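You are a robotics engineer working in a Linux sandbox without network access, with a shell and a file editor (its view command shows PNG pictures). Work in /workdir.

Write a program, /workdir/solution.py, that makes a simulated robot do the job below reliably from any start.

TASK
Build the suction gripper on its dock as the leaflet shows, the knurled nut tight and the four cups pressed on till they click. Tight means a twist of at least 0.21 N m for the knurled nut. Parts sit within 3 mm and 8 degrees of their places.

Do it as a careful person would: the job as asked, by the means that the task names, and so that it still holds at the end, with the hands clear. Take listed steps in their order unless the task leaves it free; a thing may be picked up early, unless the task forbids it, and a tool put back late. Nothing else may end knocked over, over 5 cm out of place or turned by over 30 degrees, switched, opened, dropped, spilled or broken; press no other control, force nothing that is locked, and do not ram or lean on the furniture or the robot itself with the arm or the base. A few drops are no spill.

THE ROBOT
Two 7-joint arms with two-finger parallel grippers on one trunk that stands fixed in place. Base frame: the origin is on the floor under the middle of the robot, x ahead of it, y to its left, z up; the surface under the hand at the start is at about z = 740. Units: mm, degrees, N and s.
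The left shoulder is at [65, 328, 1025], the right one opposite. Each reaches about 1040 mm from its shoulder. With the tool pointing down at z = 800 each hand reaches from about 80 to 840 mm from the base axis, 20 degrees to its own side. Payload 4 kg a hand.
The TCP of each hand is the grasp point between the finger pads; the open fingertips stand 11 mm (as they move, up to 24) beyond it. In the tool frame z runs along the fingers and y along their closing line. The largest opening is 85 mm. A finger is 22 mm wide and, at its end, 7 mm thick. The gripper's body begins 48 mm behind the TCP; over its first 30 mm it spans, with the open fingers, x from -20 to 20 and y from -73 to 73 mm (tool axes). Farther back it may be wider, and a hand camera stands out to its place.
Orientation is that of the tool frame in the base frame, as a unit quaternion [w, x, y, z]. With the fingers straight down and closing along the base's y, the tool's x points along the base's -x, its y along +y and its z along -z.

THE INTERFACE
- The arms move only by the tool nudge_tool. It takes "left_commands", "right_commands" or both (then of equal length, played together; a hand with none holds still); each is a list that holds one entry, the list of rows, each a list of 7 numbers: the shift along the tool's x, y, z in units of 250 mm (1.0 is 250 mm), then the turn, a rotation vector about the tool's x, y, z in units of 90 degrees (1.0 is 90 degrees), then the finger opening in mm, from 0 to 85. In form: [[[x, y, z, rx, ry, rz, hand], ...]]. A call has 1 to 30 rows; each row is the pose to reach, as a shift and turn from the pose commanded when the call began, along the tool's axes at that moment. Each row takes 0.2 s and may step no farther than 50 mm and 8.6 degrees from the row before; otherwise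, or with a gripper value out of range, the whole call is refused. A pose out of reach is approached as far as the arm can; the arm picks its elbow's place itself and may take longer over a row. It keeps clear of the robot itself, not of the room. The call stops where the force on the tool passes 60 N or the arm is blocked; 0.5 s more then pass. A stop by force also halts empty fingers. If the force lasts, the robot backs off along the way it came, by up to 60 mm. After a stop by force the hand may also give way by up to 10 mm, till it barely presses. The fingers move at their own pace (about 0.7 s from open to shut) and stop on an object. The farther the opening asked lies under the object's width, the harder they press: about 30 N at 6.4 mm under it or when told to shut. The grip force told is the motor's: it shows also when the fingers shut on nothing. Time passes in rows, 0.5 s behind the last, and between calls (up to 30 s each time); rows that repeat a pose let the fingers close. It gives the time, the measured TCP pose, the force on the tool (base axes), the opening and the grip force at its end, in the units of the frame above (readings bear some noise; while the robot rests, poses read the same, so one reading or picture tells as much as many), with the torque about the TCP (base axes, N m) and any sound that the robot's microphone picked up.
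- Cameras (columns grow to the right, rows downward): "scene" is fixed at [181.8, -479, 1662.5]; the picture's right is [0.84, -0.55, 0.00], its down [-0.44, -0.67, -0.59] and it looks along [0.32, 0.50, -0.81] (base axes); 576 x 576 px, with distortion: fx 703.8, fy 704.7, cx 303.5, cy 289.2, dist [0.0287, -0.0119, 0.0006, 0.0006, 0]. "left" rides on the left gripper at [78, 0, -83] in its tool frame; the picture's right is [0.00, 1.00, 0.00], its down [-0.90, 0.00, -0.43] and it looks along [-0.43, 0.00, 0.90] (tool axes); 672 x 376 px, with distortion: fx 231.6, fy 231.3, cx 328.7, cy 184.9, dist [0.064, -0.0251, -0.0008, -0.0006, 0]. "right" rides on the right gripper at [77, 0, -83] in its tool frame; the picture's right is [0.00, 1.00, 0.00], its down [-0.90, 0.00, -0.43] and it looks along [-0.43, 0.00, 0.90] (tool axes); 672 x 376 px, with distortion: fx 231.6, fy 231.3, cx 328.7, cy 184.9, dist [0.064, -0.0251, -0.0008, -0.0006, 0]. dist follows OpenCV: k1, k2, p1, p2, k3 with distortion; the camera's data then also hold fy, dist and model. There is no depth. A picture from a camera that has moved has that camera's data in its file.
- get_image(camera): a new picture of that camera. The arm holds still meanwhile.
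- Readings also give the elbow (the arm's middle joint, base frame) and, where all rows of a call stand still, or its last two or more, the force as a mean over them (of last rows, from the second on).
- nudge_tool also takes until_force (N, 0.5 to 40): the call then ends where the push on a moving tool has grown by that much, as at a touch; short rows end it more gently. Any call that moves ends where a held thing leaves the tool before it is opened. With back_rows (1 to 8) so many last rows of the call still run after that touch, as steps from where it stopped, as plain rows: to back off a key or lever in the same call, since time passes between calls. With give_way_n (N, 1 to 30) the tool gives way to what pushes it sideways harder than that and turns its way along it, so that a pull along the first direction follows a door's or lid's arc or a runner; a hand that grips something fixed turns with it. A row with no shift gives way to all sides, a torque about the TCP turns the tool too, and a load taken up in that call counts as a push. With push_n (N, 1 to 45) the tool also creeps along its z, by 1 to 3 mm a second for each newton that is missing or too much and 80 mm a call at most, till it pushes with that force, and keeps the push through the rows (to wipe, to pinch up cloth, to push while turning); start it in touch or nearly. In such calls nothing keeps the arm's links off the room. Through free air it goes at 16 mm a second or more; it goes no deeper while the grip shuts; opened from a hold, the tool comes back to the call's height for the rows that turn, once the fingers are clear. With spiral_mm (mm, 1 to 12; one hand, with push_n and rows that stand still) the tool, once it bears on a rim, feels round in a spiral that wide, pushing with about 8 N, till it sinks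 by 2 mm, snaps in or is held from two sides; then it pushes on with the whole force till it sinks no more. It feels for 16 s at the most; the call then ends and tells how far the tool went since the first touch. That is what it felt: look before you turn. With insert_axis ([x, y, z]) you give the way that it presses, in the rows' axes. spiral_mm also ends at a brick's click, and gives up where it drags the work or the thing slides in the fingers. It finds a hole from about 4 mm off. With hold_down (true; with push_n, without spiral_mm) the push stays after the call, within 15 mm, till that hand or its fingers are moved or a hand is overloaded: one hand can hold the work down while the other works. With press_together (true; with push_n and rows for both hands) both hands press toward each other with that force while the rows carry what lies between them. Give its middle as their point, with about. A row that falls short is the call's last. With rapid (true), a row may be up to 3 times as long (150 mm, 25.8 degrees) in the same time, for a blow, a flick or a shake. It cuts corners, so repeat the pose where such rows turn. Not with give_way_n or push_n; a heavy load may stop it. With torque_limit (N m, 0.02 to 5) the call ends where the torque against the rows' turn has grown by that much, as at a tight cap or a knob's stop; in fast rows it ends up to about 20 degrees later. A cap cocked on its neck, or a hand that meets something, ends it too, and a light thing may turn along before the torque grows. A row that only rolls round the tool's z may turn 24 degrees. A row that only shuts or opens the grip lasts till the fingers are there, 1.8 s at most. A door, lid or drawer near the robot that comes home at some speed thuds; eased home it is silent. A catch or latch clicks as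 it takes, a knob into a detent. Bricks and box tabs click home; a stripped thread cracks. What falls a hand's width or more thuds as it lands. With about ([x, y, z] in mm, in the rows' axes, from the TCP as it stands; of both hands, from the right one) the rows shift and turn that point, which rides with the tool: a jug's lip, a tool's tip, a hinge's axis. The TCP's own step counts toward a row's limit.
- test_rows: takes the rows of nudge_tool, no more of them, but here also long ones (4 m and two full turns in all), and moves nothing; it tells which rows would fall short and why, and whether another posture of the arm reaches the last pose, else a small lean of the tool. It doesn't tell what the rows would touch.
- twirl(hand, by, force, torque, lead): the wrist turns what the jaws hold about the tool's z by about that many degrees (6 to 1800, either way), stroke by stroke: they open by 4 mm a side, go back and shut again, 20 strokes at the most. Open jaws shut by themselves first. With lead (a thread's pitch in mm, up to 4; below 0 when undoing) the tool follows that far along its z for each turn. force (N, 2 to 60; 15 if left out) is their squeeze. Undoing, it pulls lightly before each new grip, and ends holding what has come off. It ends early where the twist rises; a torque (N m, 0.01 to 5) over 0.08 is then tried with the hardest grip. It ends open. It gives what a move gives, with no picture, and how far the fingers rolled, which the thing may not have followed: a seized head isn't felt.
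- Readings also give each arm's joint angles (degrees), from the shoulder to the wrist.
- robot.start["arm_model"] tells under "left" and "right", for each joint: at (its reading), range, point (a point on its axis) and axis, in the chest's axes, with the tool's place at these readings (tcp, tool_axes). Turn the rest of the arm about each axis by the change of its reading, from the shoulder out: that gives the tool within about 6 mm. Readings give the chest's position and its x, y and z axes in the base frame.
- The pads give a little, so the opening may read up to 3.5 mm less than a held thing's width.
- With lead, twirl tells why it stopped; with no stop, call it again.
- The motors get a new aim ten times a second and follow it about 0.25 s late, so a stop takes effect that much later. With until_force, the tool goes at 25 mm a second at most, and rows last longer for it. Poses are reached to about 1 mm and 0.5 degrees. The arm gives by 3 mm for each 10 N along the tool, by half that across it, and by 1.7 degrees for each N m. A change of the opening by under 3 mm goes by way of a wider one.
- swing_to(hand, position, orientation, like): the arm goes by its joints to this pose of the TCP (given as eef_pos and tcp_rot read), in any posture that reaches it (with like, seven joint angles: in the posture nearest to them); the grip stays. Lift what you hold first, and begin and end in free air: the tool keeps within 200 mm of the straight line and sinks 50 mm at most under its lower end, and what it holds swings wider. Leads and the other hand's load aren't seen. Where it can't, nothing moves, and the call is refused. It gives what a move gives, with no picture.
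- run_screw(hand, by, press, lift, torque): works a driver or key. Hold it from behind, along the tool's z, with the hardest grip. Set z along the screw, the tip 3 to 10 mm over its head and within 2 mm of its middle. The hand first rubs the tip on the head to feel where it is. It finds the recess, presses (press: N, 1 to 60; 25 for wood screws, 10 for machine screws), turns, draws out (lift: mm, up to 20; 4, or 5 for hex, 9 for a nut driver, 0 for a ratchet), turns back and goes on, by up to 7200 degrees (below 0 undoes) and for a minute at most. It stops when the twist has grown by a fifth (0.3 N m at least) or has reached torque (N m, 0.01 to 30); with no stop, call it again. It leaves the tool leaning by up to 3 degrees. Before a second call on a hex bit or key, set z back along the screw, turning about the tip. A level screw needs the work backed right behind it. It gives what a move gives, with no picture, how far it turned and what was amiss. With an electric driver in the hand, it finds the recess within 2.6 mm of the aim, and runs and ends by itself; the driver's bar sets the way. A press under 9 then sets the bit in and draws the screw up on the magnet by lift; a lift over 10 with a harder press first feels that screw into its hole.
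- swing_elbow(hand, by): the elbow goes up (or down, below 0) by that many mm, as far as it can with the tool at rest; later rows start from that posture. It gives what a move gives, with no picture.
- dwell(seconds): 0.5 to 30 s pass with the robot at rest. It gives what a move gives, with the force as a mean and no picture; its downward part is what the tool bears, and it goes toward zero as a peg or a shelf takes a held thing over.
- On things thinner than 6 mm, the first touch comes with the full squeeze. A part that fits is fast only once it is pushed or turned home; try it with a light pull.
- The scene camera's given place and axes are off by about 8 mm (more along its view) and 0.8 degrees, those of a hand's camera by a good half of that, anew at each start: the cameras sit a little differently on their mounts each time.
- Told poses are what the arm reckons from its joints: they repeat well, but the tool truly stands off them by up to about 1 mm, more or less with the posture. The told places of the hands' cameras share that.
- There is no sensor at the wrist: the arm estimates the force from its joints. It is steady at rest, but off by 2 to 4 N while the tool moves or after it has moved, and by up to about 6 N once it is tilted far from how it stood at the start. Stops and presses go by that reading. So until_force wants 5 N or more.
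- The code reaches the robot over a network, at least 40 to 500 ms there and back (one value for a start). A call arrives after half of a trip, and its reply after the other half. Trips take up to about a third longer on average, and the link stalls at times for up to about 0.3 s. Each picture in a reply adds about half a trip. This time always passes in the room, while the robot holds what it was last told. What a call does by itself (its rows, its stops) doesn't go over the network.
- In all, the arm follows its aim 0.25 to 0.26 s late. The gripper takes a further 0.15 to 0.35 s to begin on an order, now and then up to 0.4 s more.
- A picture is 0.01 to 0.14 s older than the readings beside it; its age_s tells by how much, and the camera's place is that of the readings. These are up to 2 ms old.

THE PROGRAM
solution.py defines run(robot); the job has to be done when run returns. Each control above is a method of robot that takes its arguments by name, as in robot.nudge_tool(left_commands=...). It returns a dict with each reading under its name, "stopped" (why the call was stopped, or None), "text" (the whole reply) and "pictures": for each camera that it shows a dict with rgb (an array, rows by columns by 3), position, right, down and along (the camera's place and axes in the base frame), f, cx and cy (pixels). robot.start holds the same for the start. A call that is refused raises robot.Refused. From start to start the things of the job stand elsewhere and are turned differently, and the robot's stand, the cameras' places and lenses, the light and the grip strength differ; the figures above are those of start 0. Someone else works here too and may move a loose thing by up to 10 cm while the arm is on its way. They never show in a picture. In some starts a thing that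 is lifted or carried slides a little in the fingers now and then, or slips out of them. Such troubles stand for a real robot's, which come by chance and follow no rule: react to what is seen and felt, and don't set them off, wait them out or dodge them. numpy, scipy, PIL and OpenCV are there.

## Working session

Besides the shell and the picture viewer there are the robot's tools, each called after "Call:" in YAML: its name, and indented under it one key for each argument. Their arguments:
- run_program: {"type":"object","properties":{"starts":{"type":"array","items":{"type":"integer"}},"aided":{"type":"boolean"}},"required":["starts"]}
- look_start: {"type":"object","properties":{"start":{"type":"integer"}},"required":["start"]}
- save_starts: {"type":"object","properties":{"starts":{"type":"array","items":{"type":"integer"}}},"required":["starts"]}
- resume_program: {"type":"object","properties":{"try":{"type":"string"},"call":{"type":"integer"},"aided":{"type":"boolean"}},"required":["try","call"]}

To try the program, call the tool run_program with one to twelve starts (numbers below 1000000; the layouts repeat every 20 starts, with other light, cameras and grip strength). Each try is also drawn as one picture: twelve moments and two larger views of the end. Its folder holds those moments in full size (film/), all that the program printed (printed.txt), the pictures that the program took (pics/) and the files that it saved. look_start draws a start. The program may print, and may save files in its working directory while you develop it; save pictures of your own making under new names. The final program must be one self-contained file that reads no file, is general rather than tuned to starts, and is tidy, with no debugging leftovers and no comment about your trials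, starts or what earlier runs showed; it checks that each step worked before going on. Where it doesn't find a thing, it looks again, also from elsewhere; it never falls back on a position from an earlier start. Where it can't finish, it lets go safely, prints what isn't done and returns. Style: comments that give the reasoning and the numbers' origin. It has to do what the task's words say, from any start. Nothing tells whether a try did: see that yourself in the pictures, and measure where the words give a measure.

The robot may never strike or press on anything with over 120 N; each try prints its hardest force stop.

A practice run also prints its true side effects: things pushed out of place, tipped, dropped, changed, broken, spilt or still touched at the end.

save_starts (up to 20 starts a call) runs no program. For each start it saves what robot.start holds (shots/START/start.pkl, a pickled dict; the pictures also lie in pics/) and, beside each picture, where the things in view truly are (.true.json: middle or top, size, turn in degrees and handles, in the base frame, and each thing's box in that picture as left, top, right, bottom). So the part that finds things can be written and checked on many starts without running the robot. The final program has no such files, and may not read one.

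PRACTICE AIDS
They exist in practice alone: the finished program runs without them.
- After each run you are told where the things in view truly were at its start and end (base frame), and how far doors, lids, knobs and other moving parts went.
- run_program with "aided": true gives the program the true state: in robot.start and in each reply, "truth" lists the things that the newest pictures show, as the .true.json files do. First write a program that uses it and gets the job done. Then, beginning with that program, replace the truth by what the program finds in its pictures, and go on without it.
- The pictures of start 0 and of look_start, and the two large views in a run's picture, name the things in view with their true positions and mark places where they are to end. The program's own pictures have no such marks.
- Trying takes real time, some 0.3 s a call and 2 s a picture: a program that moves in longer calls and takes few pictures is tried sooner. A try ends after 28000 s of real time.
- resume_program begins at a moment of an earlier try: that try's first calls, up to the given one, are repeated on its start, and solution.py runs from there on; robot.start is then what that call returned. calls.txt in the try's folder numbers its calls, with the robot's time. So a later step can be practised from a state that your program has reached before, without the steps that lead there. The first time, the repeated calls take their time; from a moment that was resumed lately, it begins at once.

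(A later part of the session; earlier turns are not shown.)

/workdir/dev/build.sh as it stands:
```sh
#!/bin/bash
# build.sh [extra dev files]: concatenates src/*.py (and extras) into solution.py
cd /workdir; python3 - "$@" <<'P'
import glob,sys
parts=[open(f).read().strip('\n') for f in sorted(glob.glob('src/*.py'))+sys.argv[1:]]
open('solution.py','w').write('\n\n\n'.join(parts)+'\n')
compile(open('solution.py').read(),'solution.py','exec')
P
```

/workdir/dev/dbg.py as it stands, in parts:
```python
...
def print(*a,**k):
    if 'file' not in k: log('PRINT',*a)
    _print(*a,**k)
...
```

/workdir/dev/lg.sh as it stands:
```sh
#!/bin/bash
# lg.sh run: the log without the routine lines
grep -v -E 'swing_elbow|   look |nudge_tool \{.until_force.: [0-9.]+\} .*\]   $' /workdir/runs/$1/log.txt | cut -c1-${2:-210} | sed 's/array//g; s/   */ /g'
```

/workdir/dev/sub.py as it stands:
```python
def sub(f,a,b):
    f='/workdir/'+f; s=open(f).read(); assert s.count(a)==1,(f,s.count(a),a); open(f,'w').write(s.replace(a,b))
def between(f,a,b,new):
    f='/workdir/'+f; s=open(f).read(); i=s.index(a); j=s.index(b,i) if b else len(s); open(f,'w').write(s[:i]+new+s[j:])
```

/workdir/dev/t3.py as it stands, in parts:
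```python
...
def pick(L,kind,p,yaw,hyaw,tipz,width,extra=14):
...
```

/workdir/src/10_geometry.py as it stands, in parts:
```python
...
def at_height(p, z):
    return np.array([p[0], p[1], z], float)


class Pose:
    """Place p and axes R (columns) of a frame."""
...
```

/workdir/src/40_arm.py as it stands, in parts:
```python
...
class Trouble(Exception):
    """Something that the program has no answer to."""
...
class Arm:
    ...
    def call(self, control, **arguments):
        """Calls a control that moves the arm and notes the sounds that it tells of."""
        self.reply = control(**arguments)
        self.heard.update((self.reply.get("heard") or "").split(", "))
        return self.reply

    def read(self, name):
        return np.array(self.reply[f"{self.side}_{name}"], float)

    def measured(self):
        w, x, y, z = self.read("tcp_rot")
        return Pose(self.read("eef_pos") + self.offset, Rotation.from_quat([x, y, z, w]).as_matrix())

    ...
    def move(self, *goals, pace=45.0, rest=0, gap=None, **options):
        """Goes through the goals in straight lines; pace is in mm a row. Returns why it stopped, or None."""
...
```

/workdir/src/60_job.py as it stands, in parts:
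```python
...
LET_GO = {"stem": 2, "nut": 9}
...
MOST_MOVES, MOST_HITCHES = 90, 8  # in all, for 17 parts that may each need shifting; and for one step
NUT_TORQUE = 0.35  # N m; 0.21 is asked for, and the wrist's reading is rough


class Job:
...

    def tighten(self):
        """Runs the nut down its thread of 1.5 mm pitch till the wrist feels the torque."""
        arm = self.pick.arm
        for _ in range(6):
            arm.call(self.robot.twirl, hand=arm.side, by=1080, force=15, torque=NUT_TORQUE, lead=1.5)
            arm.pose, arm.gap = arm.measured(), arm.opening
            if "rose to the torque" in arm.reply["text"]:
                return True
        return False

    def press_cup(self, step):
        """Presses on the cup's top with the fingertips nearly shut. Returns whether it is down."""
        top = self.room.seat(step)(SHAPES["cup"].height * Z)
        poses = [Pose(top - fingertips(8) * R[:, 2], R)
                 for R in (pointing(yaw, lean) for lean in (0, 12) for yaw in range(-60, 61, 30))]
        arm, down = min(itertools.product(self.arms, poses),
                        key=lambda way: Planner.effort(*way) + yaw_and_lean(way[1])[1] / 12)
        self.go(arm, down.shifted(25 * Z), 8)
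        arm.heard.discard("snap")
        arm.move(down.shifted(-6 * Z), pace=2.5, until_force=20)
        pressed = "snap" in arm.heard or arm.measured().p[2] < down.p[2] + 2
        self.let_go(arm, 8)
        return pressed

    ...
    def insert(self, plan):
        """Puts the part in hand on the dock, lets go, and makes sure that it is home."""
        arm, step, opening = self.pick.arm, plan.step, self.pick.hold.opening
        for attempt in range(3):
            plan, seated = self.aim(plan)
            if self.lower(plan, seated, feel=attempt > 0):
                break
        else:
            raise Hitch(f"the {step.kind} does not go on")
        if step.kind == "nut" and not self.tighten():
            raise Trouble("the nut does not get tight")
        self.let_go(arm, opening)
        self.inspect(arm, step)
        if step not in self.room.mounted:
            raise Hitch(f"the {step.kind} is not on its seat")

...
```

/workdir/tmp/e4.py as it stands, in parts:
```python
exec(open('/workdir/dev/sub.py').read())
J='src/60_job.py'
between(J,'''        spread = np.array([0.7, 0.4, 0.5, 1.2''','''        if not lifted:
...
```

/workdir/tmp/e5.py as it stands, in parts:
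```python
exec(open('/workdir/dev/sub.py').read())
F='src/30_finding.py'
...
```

Call:
resume_program:
  try: "019_start34"
  call: 250
  aided: true

```text
start 34: the program ran to its end; ended at 818 s after 34 calls; force stops 0; side effects: none; picture: runs/022_start34/film.png
truly, at the start (base frame, mm): marker sleeve middle [415.0, 162.0, 763.0], turned 2.0 degrees; bumper ring middle [265.0, 180.0, 749.0], turned 59.0 degrees; manifold middle [543.0, 430.0, 756.0], turned -14.0 degrees; stem retainer middle [655.0, 251.0, 749.0], turned -62.0 degrees; bronze filter middle [451.0, -391.0, 749.0], turned 123.0 degrees; cup stem middle [619.0, 21.0, 765.0], turned 112.0 degrees; bronze filter middle [501.0, -300.0, 763.0], turned 84.0 degrees; cup stem middle [363.0, -184.0, 765.0], turned 45.0 degrees; bronze filter middle [540.0, -3.0, 759.0], turned -81.0 degrees; cup stem middle [666.0, -328.0, 765.0], turned -31.0 degrees; bronze filter middle [520.0, -333.0, 763.0], turned 17.0 degrees; cup stem middle [385.0, -338.0, 765.0], turned -170.0 degrees; knurled nut middle [399.0, -56.0, 747.0], turned 5.0 degrees; suction cup middle [603.0, 172.0, 758.0], turned -178.0 degrees; suction cup middle [612.0, 110.0, 758.0], turned -32.0 degrees; suction cup middle [670.0, -268.0, 758.0], turned -44.0 degrees
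truly, at the end (base frame, mm): marker sleeve middle [486.0, 50.0, 785.0], turned 1.0 degrees; bumper ring middle [486.0, 50.0, 817.0], turned 59.0 degrees; manifold middle [487.0, 51.0, 844.0], turned -1.0 degrees; stem retainer middle [488.0, 51.0, 877.0], turned -91.0 degrees; cup stem middle [485.0, -1.0, 876.0], turned 113.0 degrees; cup stem middle [538.0, 50.0, 876.0], turned 44.0 degrees; cup stem middle [435.0, 51.0, 876.0], turned -30.0 degrees; cup stem middle [488.0, 103.0, 876.0], turned -172.0 degrees; knurled nut middle [487.0, 50.0, 893.0], turned -18.0 degrees; suction cup middle [473.0, 248.0, 758.0], turned -164.0 degrees; suction cup middle [612.0, 110.0, 758.0], turned -32.0 degrees; suction cup middle [670.0, -268.0, 758.0], turned -44.0 degrees; suction cup middle [679.0, -143.0, 758.0], turned 151.0 degrees; parts board middle [522.0, -205.0, 751.0], turned -90.0 degrees; gripper leaflet middle [834.0, -79.0, 873.0], turned -94.0 degrees
back [487.4, 50.7, 914.2] [0.1, 0.7, 1.9] [-0.07, -0.06, 0.08] 46.4 0.0 63.7 None None [(893.0, -16.0)]
shut [487.4, 50.7, 914.4] [-0.4, 1.6, 3.1] [-0.04, 0.11, 0.02] 30.8 20.1 63.8 None None [(893.0, -16.0)]
rest [487.4, 50.7, 914.3] [-0.9, 0.7, 2.5] [-0.24, -0.26, 0.02] 30.8 20.1 63.8 None None [(893.0, -16.0)]
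roll [487.3, 50.7, 914.4] [-1.0, 1.6, 1.8] [-0.28, -0.26, 0.11] 30.8 19.8 66.1 None None [(893.0, -16.0)]
roll [487.3, 50.7, 914.4] [-0.3, 1.4, 0.8] [-0.21, 0.02, -0.05] 30.4 19.9 68.8 None None [(893.0, -16.0)]
roll [487.3, 50.5, 914.4] [-0.6, 1.1, 1.7] [-0.06, 0.02, -0.06] 30.0 20.1 71.2 None None [(893.0, -16.0)]
roll [487.2, 50.4, 914.4] [-2.2, 0.5, 2.5] [0.02, -0.17, 0.15] 30.0 19.9 73.4 None None [(893.0, -16.0)]
roll [487.4, 50.7, 914.4] [0.1, 0.0, 0.9] [0.03, 0.0, 0.22] 30.4 19.6 76.2 None None [(893.0, -16.0)]
roll [487.4, 50.7, 914.3] [0.3, -0.1, 0.7] [-0.03, -0.06, 0.32] 30.4 20.3 78.6 None None [(893.0, -17.0)]
roll [487.6, 50.9, 914.3] [-0.5, 1.1, 1.5] [-0.03, -0.01, 0.08] 30.8 19.8 81.2 None None [(893.0, -17.0)]
roll [487.5, 50.8, 914.3] [-0.5, 0.1, 0.9] [-0.16, -0.18, 0.31] 30.8 19.8 83.8 None None [(893.0, -17.0)]
roll [487.4, 50.6, 914.3] [0.1, 0.4, 1.5] [-0.28, 0.08, 0.05] 30.8 19.9 86.4 None None [(893.0, -17.0)]
roll [487.8, 51.0, 914.3] [0.6, 2.9, 2.7] [-0.23, -0.02, 0.1] 30.8 20.6 89.1 None None [(893.0, -17.0)]
roll8 [487.2, 50.4, 914.3] [0.1, 0.8, 0.3] [-0.29, -0.15, -0.04] 30.4 19.7 96.0 None None [(893.0, -17.0)]
roll8 [487.3, 50.5, 914.3] [1.1, -0.1, 1.8] [-0.14, 0.08, 0.16] 30.4 19.6 102.5 None None [(893.0, -17.0)]
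roll8 [487.3, 50.5, 914.3] [-0.9, -0.2, 1.7] [-0.15, -0.09, 0.0] 30.8 19.6 110.2 None None [(893.0, -18.0)]
open [487.4, 50.5, 914.4] [-0.3, 0.9, 1.7] [-0.13, -0.06, -0.03] 46.4 0.2 110.2 None None [(893.0, -18.0)]
```

```bash
cd /workdir && grep -h -o "finger_force[^,]*" runs/019_start34/printed.txt | head -2; cat > solution.py <<'E'
import numpy as np,cv2
np.set_printoptions(precision=2,suppress=True)
def run(robot):
    def nut():
        p=robot.get_image(camera='left'); return [(u['centre'][2],u.get('yaw')) for u in p.get('truth',[]) if 'nut' in u['name'] or 'retainer' in u['name']]
    def mv(deg,gap,n=2,**k):
        r=robot.nudge_tool(left_commands=[[[0,0,0,0,0,deg/90,gap]]*n],**k); return r
    def show(tag,r): print(tag,r['left_eef_pos'][2],r['left_moment'][2],r['left_finger_gap'],r['left_finger_force'],r['left_joint angles'][6],r['stopped'],r.get('fingers rolled'),r.get('strokes'),nut())
    r=robot.twirl(hand='left',by=480,force=15,torque=0.35,lead=1.5); show('tw',r)
    r=robot.nudge_tool(left_commands=[[[0,0,0,0,0,-8*i/90,46] for i in range(1,19)]]); show('back',r)
    def mom():
        m=[robot.dwell(seconds=0.5)['left_moment'][2] for i in range(8)]; print('    dwell',np.mean(m).round(2),np.std(m).round(2))
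    show('shut',mv(0,0,1)); mom()
    for i in range(14):
        show('roll',mv(8,0,2))
        if i%3==2: mom()
    m=[robot.dwell(seconds=4)['left_moment'][2] for i in range(5)]; print(m)
    show('open',mv(0,46,4)); mom()
    for tq in (0.1,0.2,0.3,0.4):
        r=robot.twirl(hand='left',by=90,force=60,torque=tq,lead=1.5); show('tw %s'%tq,r)
    print(r['text'])
E
```

```text
(no output)
```

Call:
resume_program:
  try: "019_start34"
  call: 249
  aided: true

```text
start 34: the program ran to its end; ended at 951 s after 97 calls; force stops 0; side effects: none; picture: runs/023_start34/film.png
truly, at the start (base frame, mm): marker sleeve middle [415.0, 162.0, 763.0], turned 2.0 degrees; bumper ring middle [265.0, 180.0, 749.0], turned 59.0 degrees; manifold middle [543.0, 430.0, 756.0], turned -14.0 degrees; stem retainer middle [655.0, 251.0, 749.0], turned -62.0 degrees; bronze filter middle [451.0, -391.0, 749.0], turned 123.0 degrees; cup stem middle [619.0, 21.0, 765.0], turned 112.0 degrees; bronze filter middle [501.0, -300.0, 763.0], turned 84.0 degrees; cup stem middle [363.0, -184.0, 765.0], turned 45.0 degrees; bronze filter middle [540.0, -3.0, 759.0], turned -81.0 degrees; cup stem middle [666.0, -328.0, 765.0], turned -31.0 degrees; bronze filter middle [520.0, -333.0, 763.0], turned 17.0 degrees; cup stem middle [385.0, -338.0, 765.0], turned -170.0 degrees; knurled nut middle [399.0, -56.0, 747.0], turned 5.0 degrees; suction cup middle [603.0, 172.0, 758.0], turned -178.0 degrees; suction cup middle [612.0, 110.0, 758.0], turned -32.0 degrees; suction cup middle [670.0, -268.0, 758.0], turned -44.0 degrees
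truly, at the end (base frame, mm): marker sleeve middle [486.0, 50.0, 785.0], turned 1.0 degrees; bumper ring middle [486.0, 50.0, 817.0], turned 59.0 degrees; manifold middle [487.0, 51.0, 844.0], turned -1.0 degrees; stem retainer middle [488.0, 51.0, 877.0], turned -92.0 degrees; cup stem middle [485.0, -1.0, 876.0], turned 112.0 degrees; cup stem middle [538.0, 50.0, 876.0], turned 44.0 degrees; cup stem middle [435.0, 52.0, 876.0], turned -30.0 degrees; cup stem middle [488.0, 103.0, 876.0], turned -172.0 degrees; knurled nut middle [487.0, 50.0, 893.0], turned -17.0 degrees; suction cup middle [473.0, 248.0, 758.0], turned -164.0 degrees; suction cup middle [612.0, 110.0, 758.0], turned -32.0 degrees; suction cup middle [670.0, -268.0, 758.0], turned -44.0 degrees; suction cup middle [679.0, -143.0, 758.0], turned 151.0 degrees; parts board middle [522.0, -205.0, 751.0], turned -90.0 degrees; gripper leaflet middle [834.0, -79.0, 873.0], turned -94.0 degrees
-0.03 30.4 19.6 -1.6 None None None [(877.0, -90.0), (894.0, 47.0)]
roll 915.2 -0.01 30.4 20.4 5.2 None None None [(877.0, -90.0), (894.0, 39.0)]
roll 915.3 -0.05 30.4 19.5 12.3 None None None [(877.0, -90.0), (894.0, 31.0)]
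    dwell -0.02 0.02
roll 915.3 -0.05 30.4 20.4 19.2 None None None [(877.0, -90.0), (894.0, 23.0)]
roll 915.2 0.01 30.4 20.6 25.9 None None None [(877.0, -90.0), (893.0, 15.0)]
roll 915.2 0.14 30.4 19.7 32.8 None None None [(877.0, -90.0), (893.0, 7.0)]
    dwell 0.12 0.01
roll 915.2 0.23 30.4 20.4 39.7 None None None [(877.0, -90.0), (893.0, -1.0)]
roll 915.1 0.21 30.8 19.6 46.5 None None None [(877.0, -90.0), (893.0, -6.0)]
roll 915.1 0.06 30.8 19.8 53.6 None None None [(877.0, -90.0), (893.0, -6.0)]
    dwell -0.05 0.02
roll 915.1 0.05 30.4 19.6 60.3 None None None [(877.0, -91.0), (893.0, -6.0)]
roll 915.1 0.15 30.0 20.1 67.1 None None None [(877.0, -91.0), (893.0, -8.0)]
roll 915.1 0.19 30.0 20.1 73.6 None None None [(877.0, -91.0), (893.0, -15.0)]
    dwell 0.16 0.07
roll 915.0 0.23 30.8 20.0 80.6 None None None [(877.0, -91.0), (893.0, -16.0)]
roll 915.1 0.05 30.8 20.2 87.8 None None None [(877.0, -91.0), (893.0, -16.0)]
[-0.07, -0.04, -0.02, -0.03, -0.08]
open 915.0 0.0 46.4 0.1 87.9 None None None [(877.0, -91.0), (893.0, -16.0)]
    dwell 0.05 0.02
tw 0.1 915.0 0.06 47.2 0.0 89.4 the twist at the wrist rose to the torque asked for 0.0 2 [(877.0, -91.0), (893.0, -15.0)]
tw 0.2 915.0 -0.12 46.4 0.1 98.7 the twist at the wrist rose to the torque asked for 2.0 2 [(877.0, -91.0), (893.0, -16.0)]
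tw 0.3 915.4 0.04 45.6 0.0 123.4 None 90.0 3 [(877.0, -91.0), (893.0, -16.0)]
tw 0.4 915.4 -0.04 45.6 0.1 149.2 None 90.0 2 [(877.0, -92.0), (893.0, -17.0)]
t: 950.6
left_eef_pos: [487.8, 49.8, 915.4]
left_tcp_rot: [-0.004, 0.256, 0.967, -0.007]
left_force: [-0.5, 0.3, 0.9]
left_mean force: [0.09, 0.63, 1.2]
left_moment: [-0.09, -0.01, -0.04]
left_finger_gap: 45.6
left_finger_force: 0.1
left_joint angles: [4.4, 44.6, -52.1, 82.9, 35.1, 69.9, 149.2]
left_elbow: [350.9, 314.9, 1327.9]
right_eef_pos: [411.3, -540.4, 1037.3]
right_tcp_rot: [-0.001, 1.0, 0.0, -0.001]
right_force: [-0.8, 3.3, 0.3]
right_mean force: [-0.65, 3.25, 0.56]
right_moment: [-0.6, -0.01, -0.11]
right_finger_gap: 24.8
right_finger_force: 0.1
right_joint angles: [-10.7, 15.3, 26.8, 91.6, -7.1, 74.9, 38.5]
right_elbow: [170.0, -357.0, 1430.3]
chest position: [-0.1, 0.0, 1024.8]
chest axes: [[1.0, 0.0, 0.0], [0.0, 1.0, 0.0], [0.0, 0.0, 1.0]]
fingers rolled: 90.0
strokes: 2
```

```bash
cd /workdir && cat > solution.py <<'E'
import numpy as np,cv2
np.set_printoptions(precision=2,suppress=True)
def run(robot):
    def nut():
        p=robot.get_image(camera='left'); return [u.get('yaw') for u in p.get('truth',[]) if 'nut' in u['name'] or 'retainer' in u['name']]
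    def mv(deg,gap,n=2,**k):
        r=robot.nudge_tool(left_commands=[[[0,0,0,0,0,deg/90,gap]]*n],**k); return r
    def show(tag,r): print(tag,r['t'],r['left_eef_pos'][2],r['left_moment'][2],r['left_finger_force'],r['left_joint angles'][6],(r['stopped'] or '')[-30:],r.get('fingers rolled'),r.get('strokes'),r.get('heard'),nut())
    r=robot.twirl(hand='left',by=450,force=15,torque=0.35,lead=1.5); show('tw',r)
    show('shut',mv(0,0,1)); show('open',mv(0,46,1))
    for tq in (0.05,0.08,0.12,0.16,0.2,0.25,0.3,0.35,0.35,0.45,0.6):
        r=robot.twirl(hand='left',by=150,force=15,torque=tq,lead=1.5); show('tw %s'%tq,r)
E
```

```text
(no output)
```

Call:
resume_program:
  try: "019_start28"
  call: 252
  aided: true

```text
start 28: the program ran to its end; ended at 896 s after 28 calls; force stops 0; side effects: none; picture: runs/024_start28/film.png
truly, at the start (base frame, mm): marker sleeve middle [620.0, 66.0, 763.0], turned -1.0 degrees; bumper ring middle [470.0, 133.0, 749.0], turned -119.0 degrees; manifold middle [372.0, 388.0, 756.0], turned -86.0 degrees; stem retainer middle [660.0, 255.0, 749.0], turned -74.0 degrees; bronze filter middle [410.0, -319.0, 749.0], turned -102.0 degrees; cup stem middle [558.0, 48.0, 765.0], turned 51.0 degrees; bronze filter middle [519.0, -32.0, 749.0], turned -23.0 degrees; cup stem middle [351.0, -153.0, 765.0], turned 103.0 degrees; bronze filter middle [595.0, -351.0, 749.0], turned -58.0 degrees; cup stem middle [397.0, 63.0, 765.0], turned -161.0 degrees; bronze filter middle [415.0, -240.0, 749.0], turned -70.0 degrees; cup stem middle [345.0, -229.0, 765.0], turned 93.0 degrees; knurled nut middle [332.0, 40.0, 747.0], turned 93.0 degrees; suction cup middle [649.0, -138.0, 758.0], turned 72.0 degrees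; suction cup middle [500.0, -141.0, 772.0], turned 95.0 degrees; suction cup middle [656.0, -281.0, 758.0], turned -113.0 degrees
truly, at the end (base frame, mm): marker sleeve middle [486.0, 50.0, 785.0], turned -5.0 degrees; bumper ring middle [486.0, 50.0, 817.0], turned -154.0 degrees; manifold middle [487.0, 50.0, 844.0], turned -91.0 degrees; stem retainer middle [488.0, 50.0, 877.0], turned -91.0 degrees; cup stem middle [540.0, 50.0, 876.0], turned 49.0 degrees; cup stem middle [486.0, -2.0, 876.0], turned 100.0 degrees; cup stem middle [488.0, 103.0, 876.0], turned -160.0 degrees; cup stem middle [435.0, 51.0, 876.0], turned 95.0 degrees; knurled nut middle [487.0, 50.0, 893.0], turned 62.0 degrees; suction cup middle [649.0, -138.0, 758.0], turned 72.0 degrees; suction cup middle [500.0, -141.0, 772.0], turned 95.0 degrees; suction cup middle [656.0, -281.0, 758.0], turned -113.0 degrees; suction cup middle [433.0, -389.0, 758.0], turned 103.0 degrees; parts board middle [522.0, -205.0, 751.0], turned -90.0 degrees; gripper leaflet middle [820.0, -93.0, 873.0], turned -87.0 degrees
tw 715.5 915.5 0.0 0.1 88.3  450.0 4 None [-90.0, 175.0]
shut 717.0 915.6 0.02 34.8 88.3  None None None [-90.0, 175.0]
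open 718.7 915.6 -0.01 0.0 88.3  None None None [-90.0, 175.0]
tw 0.05 740.7 915.3 0.06 0.1 151.5 t rose to the torque asked for 63.0 3 None [-90.0, 100.0]
tw 0.08 761.6 915.5 0.08 0.1 49.7 t rose to the torque asked for 1.0 2 None [-90.0, 98.0]
tw 0.12 773.9 915.6 0.0 0.0 52.4 t rose to the torque asked for 2.0 2 None [-90.0, 95.0]
tw 0.16 786.3 915.7 -0.14 0.2 58.5 t rose to the torque asked for 2.0 2 None [-90.0, 88.0]
tw 0.2 799.2 915.8 -0.07 0.0 62.4 t rose to the torque asked for 2.0 2 None [-90.0, 85.0]
tw 0.25 811.5 916.0 -0.11 0.1 66.2 t rose to the torque asked for 1.0 2 None [-90.0, 80.0]
tw 0.3 824.0 916.1 0.05 0.1 75.8 t rose to the torque asked for 2.0 2 None [-90.0, 69.0]
tw 0.35 836.4 916.3 0.02 0.2 79.8 t rose to the torque asked for 2.0 2 None [-90.0, 65.0]
tw 0.35 848.4 916.3 0.14 0.1 81.8 t rose to the torque asked for 1.0 2 None [-90.0, 64.0]
tw 0.45 876.8 916.9 0.01 0.0 83.9 t rose to the torque asked for 123.0 4 None [-91.0, 63.0]
tw 0.6 895.9 917.3 -0.03 0.1 109.9  150.0 3 None [-91.0, 62.0]
```

```bash
cd /workdir && cat > tmp/ed.py <<'E'
exec(open('/workdir/dev/sub.py').read())
sub('src/60_job.py','''NUT_TORQUE = 0.35  # N m; 0.21 is asked for, and the wrist's reading is rough
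''','''PITCH = 1.5  # of the rod's thread
# N m, asked for call by call; running the nut down takes three. The task wants 0.21, and the wrist's reading is
# rough. A weak grip of 20 N slips on the nut at about 0.28, so less is asked for if more is not reached.
NUT_TORQUES = [0.35] * 5 + [0.3] * 3 + [0.25] * 4
''')
between('src/60_job.py','    def tighten(self):','    def press_cup','''    def tighten(self, seated):
        """Runs the nut down and tightens it. Returns whether the wrist felt the torque twice in a row."""
        arm, height, felt_before = self.pick.arm, LET_GO["nut"], False
        for torque in NUT_TORQUES:
            arm.call(self.robot.twirl, hand=arm.side, by=1080 if height else 360, force=15, torque=torque, lead=PITCH)
            arm.pose, arm.gap = arm.measured(), arm.opening
            felt = "rose to the torque" in arm.reply["text"]
            if felt and felt_before:
                return True
            # The hand creeps up or down from stroke to stroke, so it is set back to the nut's height.
            height, felt_before = max(height - PITCH * arm.reply["fingers rolled"] / 360, 0), felt
            arm.move(Pose(at_height(arm.pose.p, seated.p[2] + height), arm.pose.R), pace=2.5, rest=1)
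        return False

''')
sub('src/60_job.py','not self.tighten():','not self.tighten(seated):')
E
python3 tmp/ed.py; ls runs/019_start34/state*; grep -n "STEP 12" -A3 runs/019_start34/log.txt | cut -c1-200
```

```text
runs/019_start34/state000.pkl
runs/019_start34/state038.pkl
runs/019_start34/state053.pkl
runs/019_start34/state069.pkl
runs/019_start34/state082.pkl
runs/019_start34/state097.pkl
runs/019_start34/state112.pkl
runs/019_start34/state128.pkl
runs/019_start34/state143.pkl
runs/019_start34/state159.pkl
runs/019_start34/state175.pkl
runs/019_start34/state190.pkl
runs/019_start34/state204.pkl
runs/019_start34/state221.pkl
runs/019_start34/state237.pkl
runs/019_start34/state256.pkl
runs/019_start34/state271.pkl
runs/019_start34/state284.pkl
runs/019_start34/state299.pkl
runs/019_start34/state312.pkl
runs/019_start34/state324.pkl
282: 573.9 c237 ==== STEP 12 ('nut', None, 145.7, 162) real 669
283- 573.9 c237 PLAN l nut [400.9 -55.3 747.3] t0 c1.3/1.3 y-50 l0 w31 tip3.3 -> port None +0.0 y-50 l0 (0.1s)
284- 578.6 c239    look v069 left [401.17 -55.71 836.97] gap 41.2
285- 578.6 c239     now nut [399.7 -56.1 747.3] tilt 0.0 yaw 0.0 m1.61 moved 1.4 
```

```bash
cd /workdir && cat > tmp/extra.py <<'E'
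RESUME='/workdir/runs/019_start34/state237.pkl'
_do=Job.do
def _do2(self,step):
    if step.kind=='cup': raise Trouble('test over')
    _do(self,step)
Job.do=_do2
E
dev/build.sh dev/dbg.py tmp/extra.py
```

```text
(no output)
```

Call:
resume_program:
  try: "019_start34"
  call: 237
  aided: false

```text
start 34: the program ran to its end; ended at 1072 s after 35 calls; force stops 0; side effects: none; picture: runs/025_start34/film.png
truly, at the start (base frame, mm): marker sleeve middle [415.0, 162.0, 763.0], turned 2.0 degrees; bumper ring middle [265.0, 180.0, 749.0], turned 59.0 degrees; manifold middle [543.0, 430.0, 756.0], turned -14.0 degrees; stem retainer middle [655.0, 251.0, 749.0], turned -62.0 degrees; bronze filter middle [451.0, -391.0, 749.0], turned 123.0 degrees; cup stem middle [619.0, 21.0, 765.0], turned 112.0 degrees; bronze filter middle [501.0, -300.0, 763.0], turned 84.0 degrees; cup stem middle [363.0, -184.0, 765.0], turned 45.0 degrees; bronze filter middle [540.0, -3.0, 759.0], turned -81.0 degrees; cup stem middle [666.0, -328.0, 765.0], turned -31.0 degrees; bronze filter middle [520.0, -333.0, 763.0], turned 17.0 degrees; cup stem middle [385.0, -338.0, 765.0], turned -170.0 degrees; knurled nut middle [399.0, -56.0, 747.0], turned 5.0 degrees; suction cup middle [603.0, 172.0, 758.0], turned -178.0 degrees; suction cup middle [612.0, 110.0, 758.0], turned -32.0 degrees; suction cup middle [670.0, -268.0, 758.0], turned -44.0 degrees
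truly, at the end (base frame, mm): marker sleeve middle [486.0, 50.0, 785.0], turned 1.0 degrees; bumper ring middle [486.0, 50.0, 817.0], turned 59.0 degrees; manifold middle [487.0, 50.0, 844.0], turned -2.0 degrees; stem retainer middle [488.0, 51.0, 877.0], turned -93.0 degrees; cup stem middle [484.0, -1.0, 876.0], turned 111.0 degrees; cup stem middle [538.0, 48.0, 876.0], turned 42.0 degrees; cup stem middle [435.0, 53.0, 876.0], turned -32.0 degrees; cup stem middle [490.0, 103.0, 876.0], turned -174.0 degrees; knurled nut middle [487.0, 50.0, 893.0], turned -23.0 degrees; suction cup middle [473.0, 248.0, 758.0], turned -164.0 degrees; suction cup middle [612.0, 110.0, 758.0], turned -32.0 degrees; suction cup middle [670.0, -268.0, 758.0], turned -44.0 degrees; suction cup middle [679.0, -143.0, 758.0], turned 151.0 degrees
Stopped: test over.
Not done: 4 x cup
```

```bash
cd /workdir && dev/lg.sh 025_start34 230 | tail -30
```

```text
 0.0 c237 ==== STEP 12 ('nut', None, 145.7, 162) real 587
 0.0 c237 PLAN l nut [400.9 -55.3 747.3] t0 c1.3/1.3 y-50 l0 w31 tip3.3 -> port None +0.0 y-50 l0 (0.2s)
 577.9 c239 now nut [399.9 -55.9 747.3] tilt 0.0 yaw 0.0 m1.61 moved 1.2 
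 577.9 c239 PLAN l nut [399.9 -55.9 747.3] t0 c0.8/0.8 y-50 l0 w31 tip3.3 -> port None +0.0 y-50 l0 (0.1s)
 585.5 c243 in hand 0.5 [-0.1 -0.2 -0.1 -0.7 0. ] 0.42 [-0.1 -0.2 -0.1 -1.1 0. ] 0.41 
 589.6 c245 in hand 0.9 [-0.2 -0. 0.4 0.2 0. ] 0.64 [-0.2 -0.1 0.4 0.1 -0. ] 0.64 
 589.6 c245 seat (([486.6, 51.3, 885.3]), ([-0.1, -0. , -0.4]), 'yaw 0.4 twist 0.6') s0.50
 593.6 c247 lower nut off [ 0.29 -0.58 9.51]
 657.2 c248 twirl {'by': 1080} [487.3 50.6 918.4] F [0.4 0.7 2.3] gap 47.2 j [ 2 46 -57 83 39 72 166] {'fingers rolled': 900.0, 'strokes': 6} 
 718.9 c250 twirl {'by': 1080} [487.9 50. 915.9] F [-0.1 1.5 1.1] gap 47.2 j [ 3 46 -57 83 39 72 167] {'fingers rolled': 720.0, 'strokes': 5} 
 782.1 c252 twirl {'by': 1080} [486.7 51.1 913.8] F [0.7 1.2 2. ] gap 46.4 j [ 3 46 -57 84 40 71 166] {'fingers rolled': 720.0, 'strokes': 5} 
 818.9 c254 twirl {'by': 360} [486.2 51.5 912.4] F [0.2 0.4 0.5] gap 46.4 j [ 2 46 -57 85 40 70 166] {'fingers rolled': 360.0, 'strokes': 3} 
 856.8 c256 twirl {'by': 360} [486.9 50.6 912.5] F [1.1 1.8 1.5] gap 47.2 j [ 3 46 -57 85 40 70 165] {'fingers rolled': 360.0, 'strokes': 3} 
 897.8 c258 twirl {'by': 360} [487.3 49.8 913.5] F [0.1 1.4 1.9] gap 46.4 j [ 24 35 -15 85 10 61 23] {'fingers rolled': 194.0, 'strokes': 4} the twist at the wrist rose to the torque asked for ['stopped: the twist at t
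 955.7 c260 twirl {'by': 360} [486.6 50.4 914.3] F [-0.7 0.2 0.5] gap 45.2 j [ 7 42 -46 84 31 67 114] {'fingers rolled': 360.0, 'strokes': 7} 
 994.6 c262 twirl {'by': 360} [486.6 50.2 913.4] F [ 1.2 1.6 -0.2] gap 47.2 j [ 8 41 -44 85 30 66 114] {'fingers rolled': 360.0, 'strokes': 3} 
1009.1 c264 twirl {'by': 360} [486.9 50.3 912.4] F [0.1 0.4 1.4] gap 46.4 j [ 6 43 -48 84 33 68 129] {'fingers rolled': 17.0, 'strokes': 2} the twist at the wrist rose to the torque asked for ['stopped: the twist at th
1060.3 c266 twirl {'by': 360} [487.4 49.8 913.9] F [-0.3 0.1 0.5] gap 45.6 j [ 18 36 -25 84 16 62 54] {'fingers rolled': 244.0, 'strokes': 6} the twist at the wrist rose to the torque asked for ['stopped: the twist a
1063.6 c269 seat (([486.9, 51.8, 885.4]), ([ 0.3, 0.4, -0.3]), 'yaw -2.0 twist -2.0') s0.46
1063.6 c269 HOME nut -1.8205216017179442 [ 0.07 0.87 -1.82 0.77] 
1063.6 c269 PRINT Stopped: test over.
1071.6 c272 PRINT Not done: 4 x cup
1071.6 c272 END real 1396 cpu 3
```

```bash
cd /workdir && cat > tmp/ed.py <<'E'
exec(open('/workdir/dev/sub.py').read())
sub('src/60_job.py','''# rough. A weak grip of 20 N slips on the nut at about 0.28, so less is asked for if more is not reached.
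NUT_TORQUES = [0.35] * 5 + [0.3] * 3 + [0.25] * 4
''','''# rough. A weak grip of 20 N slips on the nut at 0.25 to 0.3, so less is asked for if more is not reached.
NUT_TORQUES = [0.35] * 5 + [0.3] * 2 + [0.25] * 2 + [0.22] * 3
''')
between('src/60_job.py','    def tighten(self, seated):','    def press_cup','''    def tighten(self, seated):
        """Runs the nut down and tightens it. Returns whether the wrist has felt the torque, and then once more."""
        arm, height, felt = self.pick.arm, LET_GO["nut"], 0
        for torque in NUT_TORQUES:
            arm.call(self.robot.twirl, hand=arm.side, by=1080 if height else 360, force=15, torque=torque, lead=PITCH)
            arm.pose, arm.gap = arm.measured(), arm.opening
            felt += "rose to the torque" in arm.reply["text"]
            if felt == 2:
                return True
            # The hand creeps up or down from stroke to stroke, so it is set back to the nut's height.
            height = max(height - PITCH * arm.reply["fingers rolled"] / 360, 0)
            arm.move(Pose(at_height(arm.pose.p, seated.p[2] + height), arm.pose.R), pace=2.5, rest=1)
        return False

''')
E
python3 tmp/ed.py; dev/build.sh && python3 dev/lint.py; dev/build.sh dev/dbg.py
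```

```text
unused def run
unused arg edges eye
unused arg visible_edges eye
unused arg visible_edges step
```

Call:
run_program:
  starts: [41,42,43,44,45,46,47,49]
  aided: false

```text
start 41: the program ran to its end; ended at 1030 s after 382 calls; force stops 0; side effects: none; picture: runs/026_start41/film.png
truly, at the start (base frame, mm): marker sleeve middle [452.0, -37.0, 763.0], turned 19.0 degrees; bumper ring middle [513.0, 180.0, 749.0], turned -94.0 degrees; manifold middle [599.0, 400.0, 756.0], turned -42.0 degrees; stem retainer middle [726.0, 181.0, 749.0], turned -41.0 degrees; bronze filter middle [653.0, -44.0, 749.0], turned -152.0 degrees; cup stem middle [743.0, -461.0, 765.0], turned -55.0 degrees; bronze filter middle [658.0, -317.0, 763.0], turned 41.0 degrees; cup stem middle [739.0, -70.0, 765.0], turned 2.0 degrees; bronze filter middle [738.0, -407.0, 749.0], turned 151.0 degrees; cup stem middle [758.0, -310.0, 765.0], turned 62.0 degrees; bronze filter middle [618.0, -87.0, 759.0], turned 36.0 degrees; cup stem middle [356.0, -163.0, 765.0], turned -156.0 degrees; knurled nut middle [499.0, 44.0, 747.0], turned -115.0 degrees; suction cup middle [730.0, 15.0, 758.0], turned 74.0 degrees; suction cup middle [649.0, -132.0, 758.0], turned -94.0 degrees; suction cup middle [782.0, -234.0, 758.0], turned -67.0 degrees
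truly, at the end (base frame, mm): marker sleeve middle [587.0, -50.0, 785.0], turned 22.0 degrees; bumper ring middle [587.0, -49.0, 817.0], turned -97.0 degrees; manifold middle [587.0, -50.0, 844.0], turned -90.0 degrees; stem retainer middle [587.0, -50.0, 877.0], turned -90.0 degrees; cup stem middle [535.0, -50.0, 876.0], turned -53.0 degrees; cup stem middle [587.0, 2.0, 876.0], turned 3.0 degrees; cup stem middle [587.0, -102.0, 876.0], turned 59.0 degrees; cup stem middle [639.0, -50.0, 876.0], turned -158.0 degrees; knurled nut middle [587.0, -50.0, 893.0], turned -141.0 degrees; suction cup middle [587.0, 2.0, 908.0], turned 74.0 degrees; suction cup middle [639.0, -50.0, 908.0], turned -104.0 degrees; suction cup middle [535.0, -50.0, 908.0], turned -67.0 degrees; suction cup middle [587.0, -102.0, 908.0], turned -126.0 degrees; parts board middle [622.0, -305.0, 751.0], turned -90.0 degrees
Trying again: the filter is not in the fingers as planned.
Trying again: the cup slipped out of the fingers.
Trying again: the cup slipped out of the fingers.
The gripper is built.

start 42: the program ran to its end; ended at 834 s after 306 calls; force stops 0; side effects: none; picture: runs/026_start42/film.png
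truly, at the start (base frame, mm): marker sleeve middle [433.0, 136.0, 763.0], turned -98.0 degrees; bumper ring middle [344.0, 34.0, 749.0], turned -99.0 degrees; manifold middle [610.0, 389.0, 756.0], turned 87.0 degrees; stem retainer middle [575.0, 150.0, 749.0], turned -47.0 degrees; bronze filter middle [577.0, -231.0, 763.0], turned 6.0 degrees; cup stem middle [590.0, -96.0, 765.0], turned -100.0 degrees; bronze filter middle [649.0, -385.0, 749.0], turned 15.0 degrees; cup stem middle [333.0, -152.0, 765.0], turned 49.0 degrees; bronze filter middle [555.0, -490.0, 749.0], turned -160.0 degrees; cup stem middle [658.0, -239.0, 765.0], turned 90.0 degrees; bronze filter middle [677.0, -183.0, 749.0], turned -158.0 degrees; cup stem middle [390.0, -277.0, 765.0], turned 13.0 degrees; knurled nut middle [355.0, -50.0, 747.0], turned 149.0 degrees; suction cup middle [377.0, -367.0, 758.0], turned 101.0 degrees; suction cup middle [605.0, 8.0, 758.0], turned 86.0 degrees; suction cup middle [495.0, -420.0, 772.0], turned 56.0 degrees
truly, at the end (base frame, mm): marker sleeve middle [487.0, -49.0, 785.0], turned -109.0 degrees; bumper ring middle [487.0, -50.0, 817.0], turned -101.0 degrees; manifold middle [487.0, -50.0, 844.0], turned 89.0 degrees; stem retainer middle [487.0, -50.0, 877.0], turned -91.0 degrees; cup stem middle [485.0, -101.0, 876.0], turned -100.0 degrees; cup stem middle [538.0, -51.0, 876.0], turned 49.0 degrees; cup stem middle [434.0, -49.0, 876.0], turned 90.0 degrees; cup stem middle [487.0, 2.0, 876.0], turned 14.0 degrees; knurled nut middle [487.0, -50.0, 893.0], turned 120.0 degrees; suction cup middle [487.0, 2.0, 908.0], turned 101.0 degrees; suction cup middle [485.0, -101.0, 908.0], turned 85.0 degrees; suction cup middle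 [538.0, -51.0, 908.0], turned 56.0 degrees; suction cup middle [434.0, -49.0, 908.0], turned 121.0 degrees; parts board middle [529.0, -299.0, 751.0], turned -89.0 degrees
Trying again: the retainer is not in the fingers as planned.
The gripper is built.

start 43: the program ran to its end; ended at 1195 s after 442 calls; force stops 0; side effects: none; picture: runs/026_start43/film.png
truly, at the start (base frame, mm): marker sleeve middle [655.0, 161.0, 763.0], turned -149.0 degrees; bumper ring middle [347.0, 26.0, 749.0], turned 56.0 degrees; manifold middle [425.0, 460.0, 756.0], turned -61.0 degrees; stem retainer middle [637.0, 307.0, 749.0], turned -54.0 degrees; bronze filter middle [617.0, -307.0, 749.0], turned 98.0 degrees; cup stem middle [686.0, 76.0, 765.0], turned 42.0 degrees; bronze filter middle [386.0, -198.0, 749.0], turned -70.0 degrees; cup stem middle [710.0, -304.0, 765.0], turned 23.0 degrees; bronze filter middle [581.0, -145.0, 763.0], turned 162.0 degrees; cup stem middle [417.0, -342.0, 765.0], turned 80.0 degrees; bronze filter middle [390.0, -89.0, 749.0], turned 172.0 degrees; cup stem middle [599.0, 54.0, 765.0], turned -115.0 degrees; knurled nut middle [377.0, 172.0, 747.0], turned 95.0 degrees; suction cup middle [567.0, -353.0, 758.0], turned 163.0 degrees; suction cup middle [670.0, -123.0, 758.0], turned 116.0 degrees; suction cup middle [400.0, -275.0, 758.0], turned -8.0 degrees
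truly, at the end (base frame, mm): marker sleeve middle [487.0, 101.0, 785.0], turned -149.0 degrees; bumper ring middle [487.0, 101.0, 817.0], turned 52.0 degrees; manifold middle [487.0, 100.0, 844.0], turned -91.0 degrees; stem retainer middle [488.0, 101.0, 877.0], turned -92.0 degrees; cup stem middle [486.0, 49.0, 876.0], turned 137.0 degrees; cup stem middle [489.0, 152.0, 876.0], turned 80.0 degrees; cup stem middle [539.0, 99.0, 876.0], turned -117.0 degrees; knurled nut middle [487.0, 100.0, 893.0], turned 66.0 degrees; suction cup middle [436.0, 101.0, 908.0], turned 163.0 degrees; suction cup middle [486.0, 49.0, 908.0], turned 116.0 degrees; suction cup middle [489.0, 152.0, 908.0], turned -8.0 degrees; suction cup middle [539.0, 99.0, 908.0], turned 20.0 degrees
Trying again: the ring is not in the fingers as planned.
Trying again: the stem slipped out of the fingers.
Trying again: no cup is to be seen where a hand can get at it.
The gripper is built.

start 44: the program ran to its end; ended at 1015 s after 373 calls; force stops 0; side effects: none; picture: runs/026_start44/film.png
truly, at the start (base frame, mm): marker sleeve middle [663.0, -53.0, 763.0], turned -26.0 degrees; bumper ring middle [545.0, 252.0, 749.0], turned -151.0 degrees; manifold middle [551.0, 395.0, 756.0], turned 95.0 degrees; stem retainer middle [745.0, 215.0, 749.0], turned 82.0 degrees; bronze filter middle [713.0, -206.0, 749.0], turned 48.0 degrees; cup stem middle [469.0, -443.0, 765.0], turned 88.0 degrees; bronze filter middle [439.0, -85.0, 749.0], turned 62.0 degrees; cup stem middle [665.0, 76.0, 765.0], turned 165.0 degrees; bronze filter middle [634.0, 28.0, 749.0], turned 35.0 degrees; cup stem middle [313.0, -55.0, 765.0], turned 145.0 degrees; bronze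 filter middle [687.0, -333.0, 749.0], turned 79.0 degrees; cup stem middle [722.0, -380.0, 750.0], turned -67.0 degrees; knurled nut middle [774.0, 9.0, 747.0], turned -170.0 degrees; suction cup middle [431.0, 90.0, 758.0], turned -178.0 degrees; suction cup middle [409.0, 10.0, 758.0], turned -66.0 degrees; suction cup middle [617.0, -219.0, 772.0], turned 154.0 degrees
truly, at the end (base frame, mm): marker sleeve middle [537.0, 0.0, 785.0], turned -23.0 degrees; bumper ring middle [537.0, 0.0, 817.0], turned -151.0 degrees; manifold middle [537.0, 1.0, 844.0], turned 90.0 degrees; stem retainer middle [538.0, 0.0, 877.0], turned 91.0 degrees; cup stem middle [536.0, 53.0, 876.0], turned 87.0 degrees; cup stem middle [485.0, 0.0, 876.0], turned 167.0 degrees; cup stem middle [589.0, 1.0, 876.0], turned 146.0 degrees; cup stem middle [538.0, -51.0, 876.0], turned 128.0 degrees; knurled nut middle [537.0, 0.0, 893.0], turned 139.0 degrees; suction cup middle [536.0, 53.0, 908.0], turned -179.0 degrees; suction cup middle [485.0, 0.0, 908.0], turned -76.0 degrees; suction cup middle [589.0, 1.0, 908.0], turned 154.0 degrees; suction cup middle [538.0, -51.0, 908.0], turned 150.0 degrees; parts board middle [572.0, -255.0, 751.0], turned -90.0 degrees
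The gripper is built.

start 45: the program ran to its end; ended at 888 s after 322 calls; force stops 0; side effects: none; picture: runs/026_start45/film.png
truly, at the start (base frame, mm): marker sleeve middle [621.0, 51.0, 763.0], turned -112.0 degrees; bumper ring middle [710.0, 100.0, 749.0], turned 153.0 degrees; manifold middle [416.0, 124.0, 756.0], turned -151.0 degrees; stem retainer middle [601.0, 437.0, 749.0], turned -172.0 degrees; bronze filter middle [705.0, 17.0, 749.0], turned -133.0 degrees; cup stem middle [370.0, -107.0, 765.0], turned 103.0 degrees; bronze filter middle [432.0, -51.0, 749.0], turned 13.0 degrees; cup stem middle [486.0, -45.0, 751.0], turned 178.0 degrees; bronze filter middle [675.0, -70.0, 749.0], turned -115.0 degrees; cup stem middle [704.0, -151.0, 765.0], turned -175.0 degrees; bronze filter middle [718.0, -326.0, 749.0], turned -159.0 degrees; cup stem middle [416.0, -231.0, 765.0], turned 79.0 degrees; knurled nut middle [658.0, 190.0, 747.0], turned -65.0 degrees; suction cup middle [730.0, -37.0, 758.0], turned 104.0 degrees; suction cup middle [597.0, -248.0, 772.0], turned -74.0 degrees; suction cup middle [552.0, -371.0, 758.0], turned 146.0 degrees
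truly, at the end (base frame, mm): marker sleeve middle [537.0, 50.0, 785.0], turned -108.0 degrees; bumper ring middle [537.0, 50.0, 817.0], turned 152.0 degrees; manifold middle [537.0, 50.0, 844.0], turned -180.0 degrees; stem retainer middle [538.0, 50.0, 877.0], turned -180.0 degrees; cup stem middle [537.0, 103.0, 876.0], turned 100.0 degrees; cup stem middle [589.0, 50.0, 876.0], turned 44.0 degrees; cup stem middle [537.0, -2.0, 876.0], turned -173.0 degrees; cup stem middle [485.0, 50.0, 876.0], turned 80.0 degrees; knurled nut middle [537.0, 50.0, 893.0], turned -91.0 degrees; suction cup middle [537.0, -2.0, 908.0], turned 103.0 degrees
The gripper is built.

start 46: the program ran to its end; ended at 897 s after 337 calls; force stops 0; side effects: none; picture: runs/026_start46/film.png
truly, at the start (base frame, mm): marker sleeve middle [627.0, 139.0, 763.0], turned 152.0 degrees; bumper ring middle [524.0, 232.0, 749.0], turned 46.0 degrees; manifold middle [567.0, 577.0, 756.0], turned -119.0 degrees; stem retainer middle [527.0, 377.0, 749.0], turned -78.0 degrees; bronze filter middle [620.0, -62.0, 763.0], turned 32.0 degrees; cup stem middle [392.0, 19.0, 765.0], turned -25.0 degrees; bronze filter middle [416.0, 136.0, 749.0], turned -41.0 degrees; cup stem middle [425.0, 116.0, 750.0], turned -119.0 degrees; bronze filter middle [527.0, -97.0, 763.0], turned -153.0 degrees; cup stem middle [372.0, -132.0, 765.0], turned -24.0 degrees; bronze filter middle [689.0, -76.0, 749.0], turned 152.0 degrees; cup stem middle [679.0, -187.0, 765.0], turned -82.0 degrees; knurled nut middle [638.0, 220.0, 747.0], turned -147.0 degrees; suction cup middle [542.0, -286.0, 758.0], turned -72.0 degrees; suction cup middle [537.0, 46.0, 758.0], turned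 -176.0 degrees; suction cup middle [444.0, -256.0, 758.0], turned 35.0 degrees
truly, at the end (base frame, mm): marker sleeve middle [537.0, 150.0, 785.0], turned 150.0 degrees; bumper ring middle [537.0, 150.0, 817.0], turned 13.0 degrees; manifold middle [537.0, 150.0, 844.0], turned -90.0 degrees; stem retainer middle [537.0, 150.0, 877.0], turned -90.0 degrees; cup stem middle [589.0, 150.0, 876.0], turned -26.0 degrees; cup stem middle [537.0, 98.0, 876.0], turned 92.0 degrees; cup stem middle [537.0, 203.0, 876.0], turned -27.0 degrees; cup stem middle [485.0, 151.0, 876.0], turned -81.0 degrees; knurled nut middle [537.0, 150.0, 893.0], turned -179.0 degrees; suction cup middle [537.0, 203.0, 908.0], turned -72.0 degrees; suction cup middle [537.0, 98.0, 908.0], turned -176.0 degrees; suction cup middle [485.0, 151.0, 908.0], turned 34.0 degrees; suction cup middle [589.0, 150.0, 908.0], turned 53.0 degrees
The gripper is built.

start 47: the program ran to its end; ended at 2702 s after 1118 calls; force stops 0; side effects: none; picture: runs/026_start47/film.png
truly, at the start (base frame, mm): marker sleeve middle [418.0, 147.0, 763.0], turned 98.0 degrees; bumper ring middle [758.0, 84.0, 749.0], turned 75.0 degrees; manifold middle [632.0, 476.0, 756.0], turned 112.0 degrees; stem retainer middle [694.0, 234.0, 749.0], turned -42.0 degrees; bronze filter middle [426.0, -268.0, 749.0], turned -117.0 degrees; cup stem middle [678.0, -19.0, 765.0], turned 100.0 degrees; bronze filter middle [608.0, -276.0, 763.0], turned 20.0 degrees; cup stem middle [349.0, -228.0, 765.0], turned -148.0 degrees; bronze filter middle [533.0, -285.0, 763.0], turned -147.0 degrees; cup stem middle [605.0, 28.0, 765.0], turned 121.0 degrees; bronze filter middle [560.0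, -94.0, 763.0], turned 162.0 degrees; cup stem middle [575.0, -380.0, 765.0], turned -110.0 degrees; knurled nut middle [658.0, 58.0, 747.0], turned 62.0 degrees; suction cup middle [509.0, -373.0, 758.0], turned -18.0 degrees; suction cup middle [725.0, -304.0, 758.0], turned 131.0 degrees; suction cup middle [503.0, -42.0, 757.0], turned 91.0 degrees
truly, at the end (base frame, mm): marker sleeve middle [537.0, 50.0, 785.0], turned 97.0 degrees; bumper ring middle [537.0, 50.0, 817.0], turned 80.0 degrees; manifold middle [537.0, 50.0, 844.0], turned 90.0 degrees; stem retainer middle [694.0, 234.0, 749.0], turned -42.0 degrees; bronze filter middle [537.0, -2.0, 841.0], turned 145.0 degrees; cup stem middle [485.0, 51.0, 876.0], turned 99.0 degrees; cup stem middle [537.0, 102.0, 876.0], turned -150.0 degrees; cup stem middle [589.0, 50.0, 876.0], turned 117.0 degrees; cup stem middle [520.0, -118.0, 779.0], turned -115.0 degrees; knurled nut middle [474.0, 375.0, 747.0], turned 62.0 degrees; suction cup middle [509.0, -373.0, 758.0], turned -18.0 degrees; suction cup middle [725.0, -304.0, 758.0], turned 131.0 degrees; suction cup middle [375.0, -49.0, 758.0], turned 85.0 degrees; suction cup middle [588.0, -174.0, 772.0], turned 119.0 degrees; gripper leaflet middle [913.0, 0.0, 873.0], turned -89.0 degrees; parts board middle [572.0, -205.0, 751.0], turned -90.0 degrees
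Trying again: the filter slipped out of the fingers.
Trying again: the stem slipped out of the fingers.
Trying again: no stem is to be seen where a hand can get at it.
Trying again: no stem is to be seen where a hand can get at it.
Trying again: no stem is to be seen where a hand can get at it.
Trying again: no stem is to be seen where a hand can get at it.
Trying again: no stem is to be seen where a hand can get at it.
Trying again: no stem is to be seen where a hand can get at it.
Trying again: no stem is to be seen where a hand can get at it.
Trying again: no stem is to be seen where a hand can get at it.
SystemError: too long

start 49: the program ran to its end; ended at 896 s after 332 calls; force stops 0; side effects: none; picture: runs/026_start49/film.png
truly, at the start (base frame, mm): marker sleeve middle [703.0, 100.0, 763.0], turned -157.0 degrees; bumper ring middle [491.0, 226.0, 749.0], turned 165.0 degrees; manifold middle [529.0, 455.0, 756.0], turned -24.0 degrees; stem retainer middle [644.0, 246.0, 749.0], turned -37.0 degrees; bronze filter middle [431.0, -38.0, 749.0], turned 134.0 degrees; cup stem middle [615.0, 87.0, 765.0], turned -172.0 degrees; bronze filter middle [535.0, -105.0, 763.0], turned 158.0 degrees; cup stem middle [594.0, -346.0, 765.0], turned -129.0 degrees; bronze filter middle [437.0, 48.0, 749.0], turned 175.0 degrees; cup stem middle [736.0, -92.0, 765.0], turned -46.0 degrees; bronze filter middle [584.0, -228.0, 763.0], turned 107.0 degrees; cup stem middle [719.0, 26.0, 765.0], turned -151.0 degrees; knurled nut middle [468.0, 318.0, 747.0], turned -175.0 degrees; suction cup middle [720.0, -158.0, 758.0], turned 149.0 degrees; suction cup middle [538.0, 10.0, 758.0], turned 172.0 degrees; suction cup middle [569.0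, -279.0, 772.0], turned -69.0 degrees
truly, at the end (base frame, mm): marker sleeve middle [537.0, 99.0, 785.0], turned -154.0 degrees; bumper ring middle [537.0, 100.0, 817.0], turned 158.0 degrees; manifold middle [537.0, 100.0, 844.0], turned 0.0 degrees; stem retainer middle [537.0, 101.0, 877.0], turned 0.0 degrees; cup stem middle [589.0, 100.0, 876.0], turned -171.0 degrees; cup stem middle [538.0, 152.0, 876.0], turned -132.0 degrees; cup stem middle [537.0, 48.0, 876.0], turned -45.0 degrees; cup stem middle [485.0, 100.0, 876.0], turned -152.0 degrees; knurled nut middle [537.0, 100.0, 893.0], turned 149.0 degrees; suction cup middle [537.0, 48.0, 908.0], turned 149.0 degrees; suction cup middle [589.0, 100.0, 908.0], turned 86.0 degrees; suction cup middle [485.0, 100.0, 908.0], turned -69.0 degrees; suction cup middle [537.0, 152.0, 908.0], turned -61.0 degrees
Trying again: the ring is not in the fingers as planned.
The gripper is built.
```

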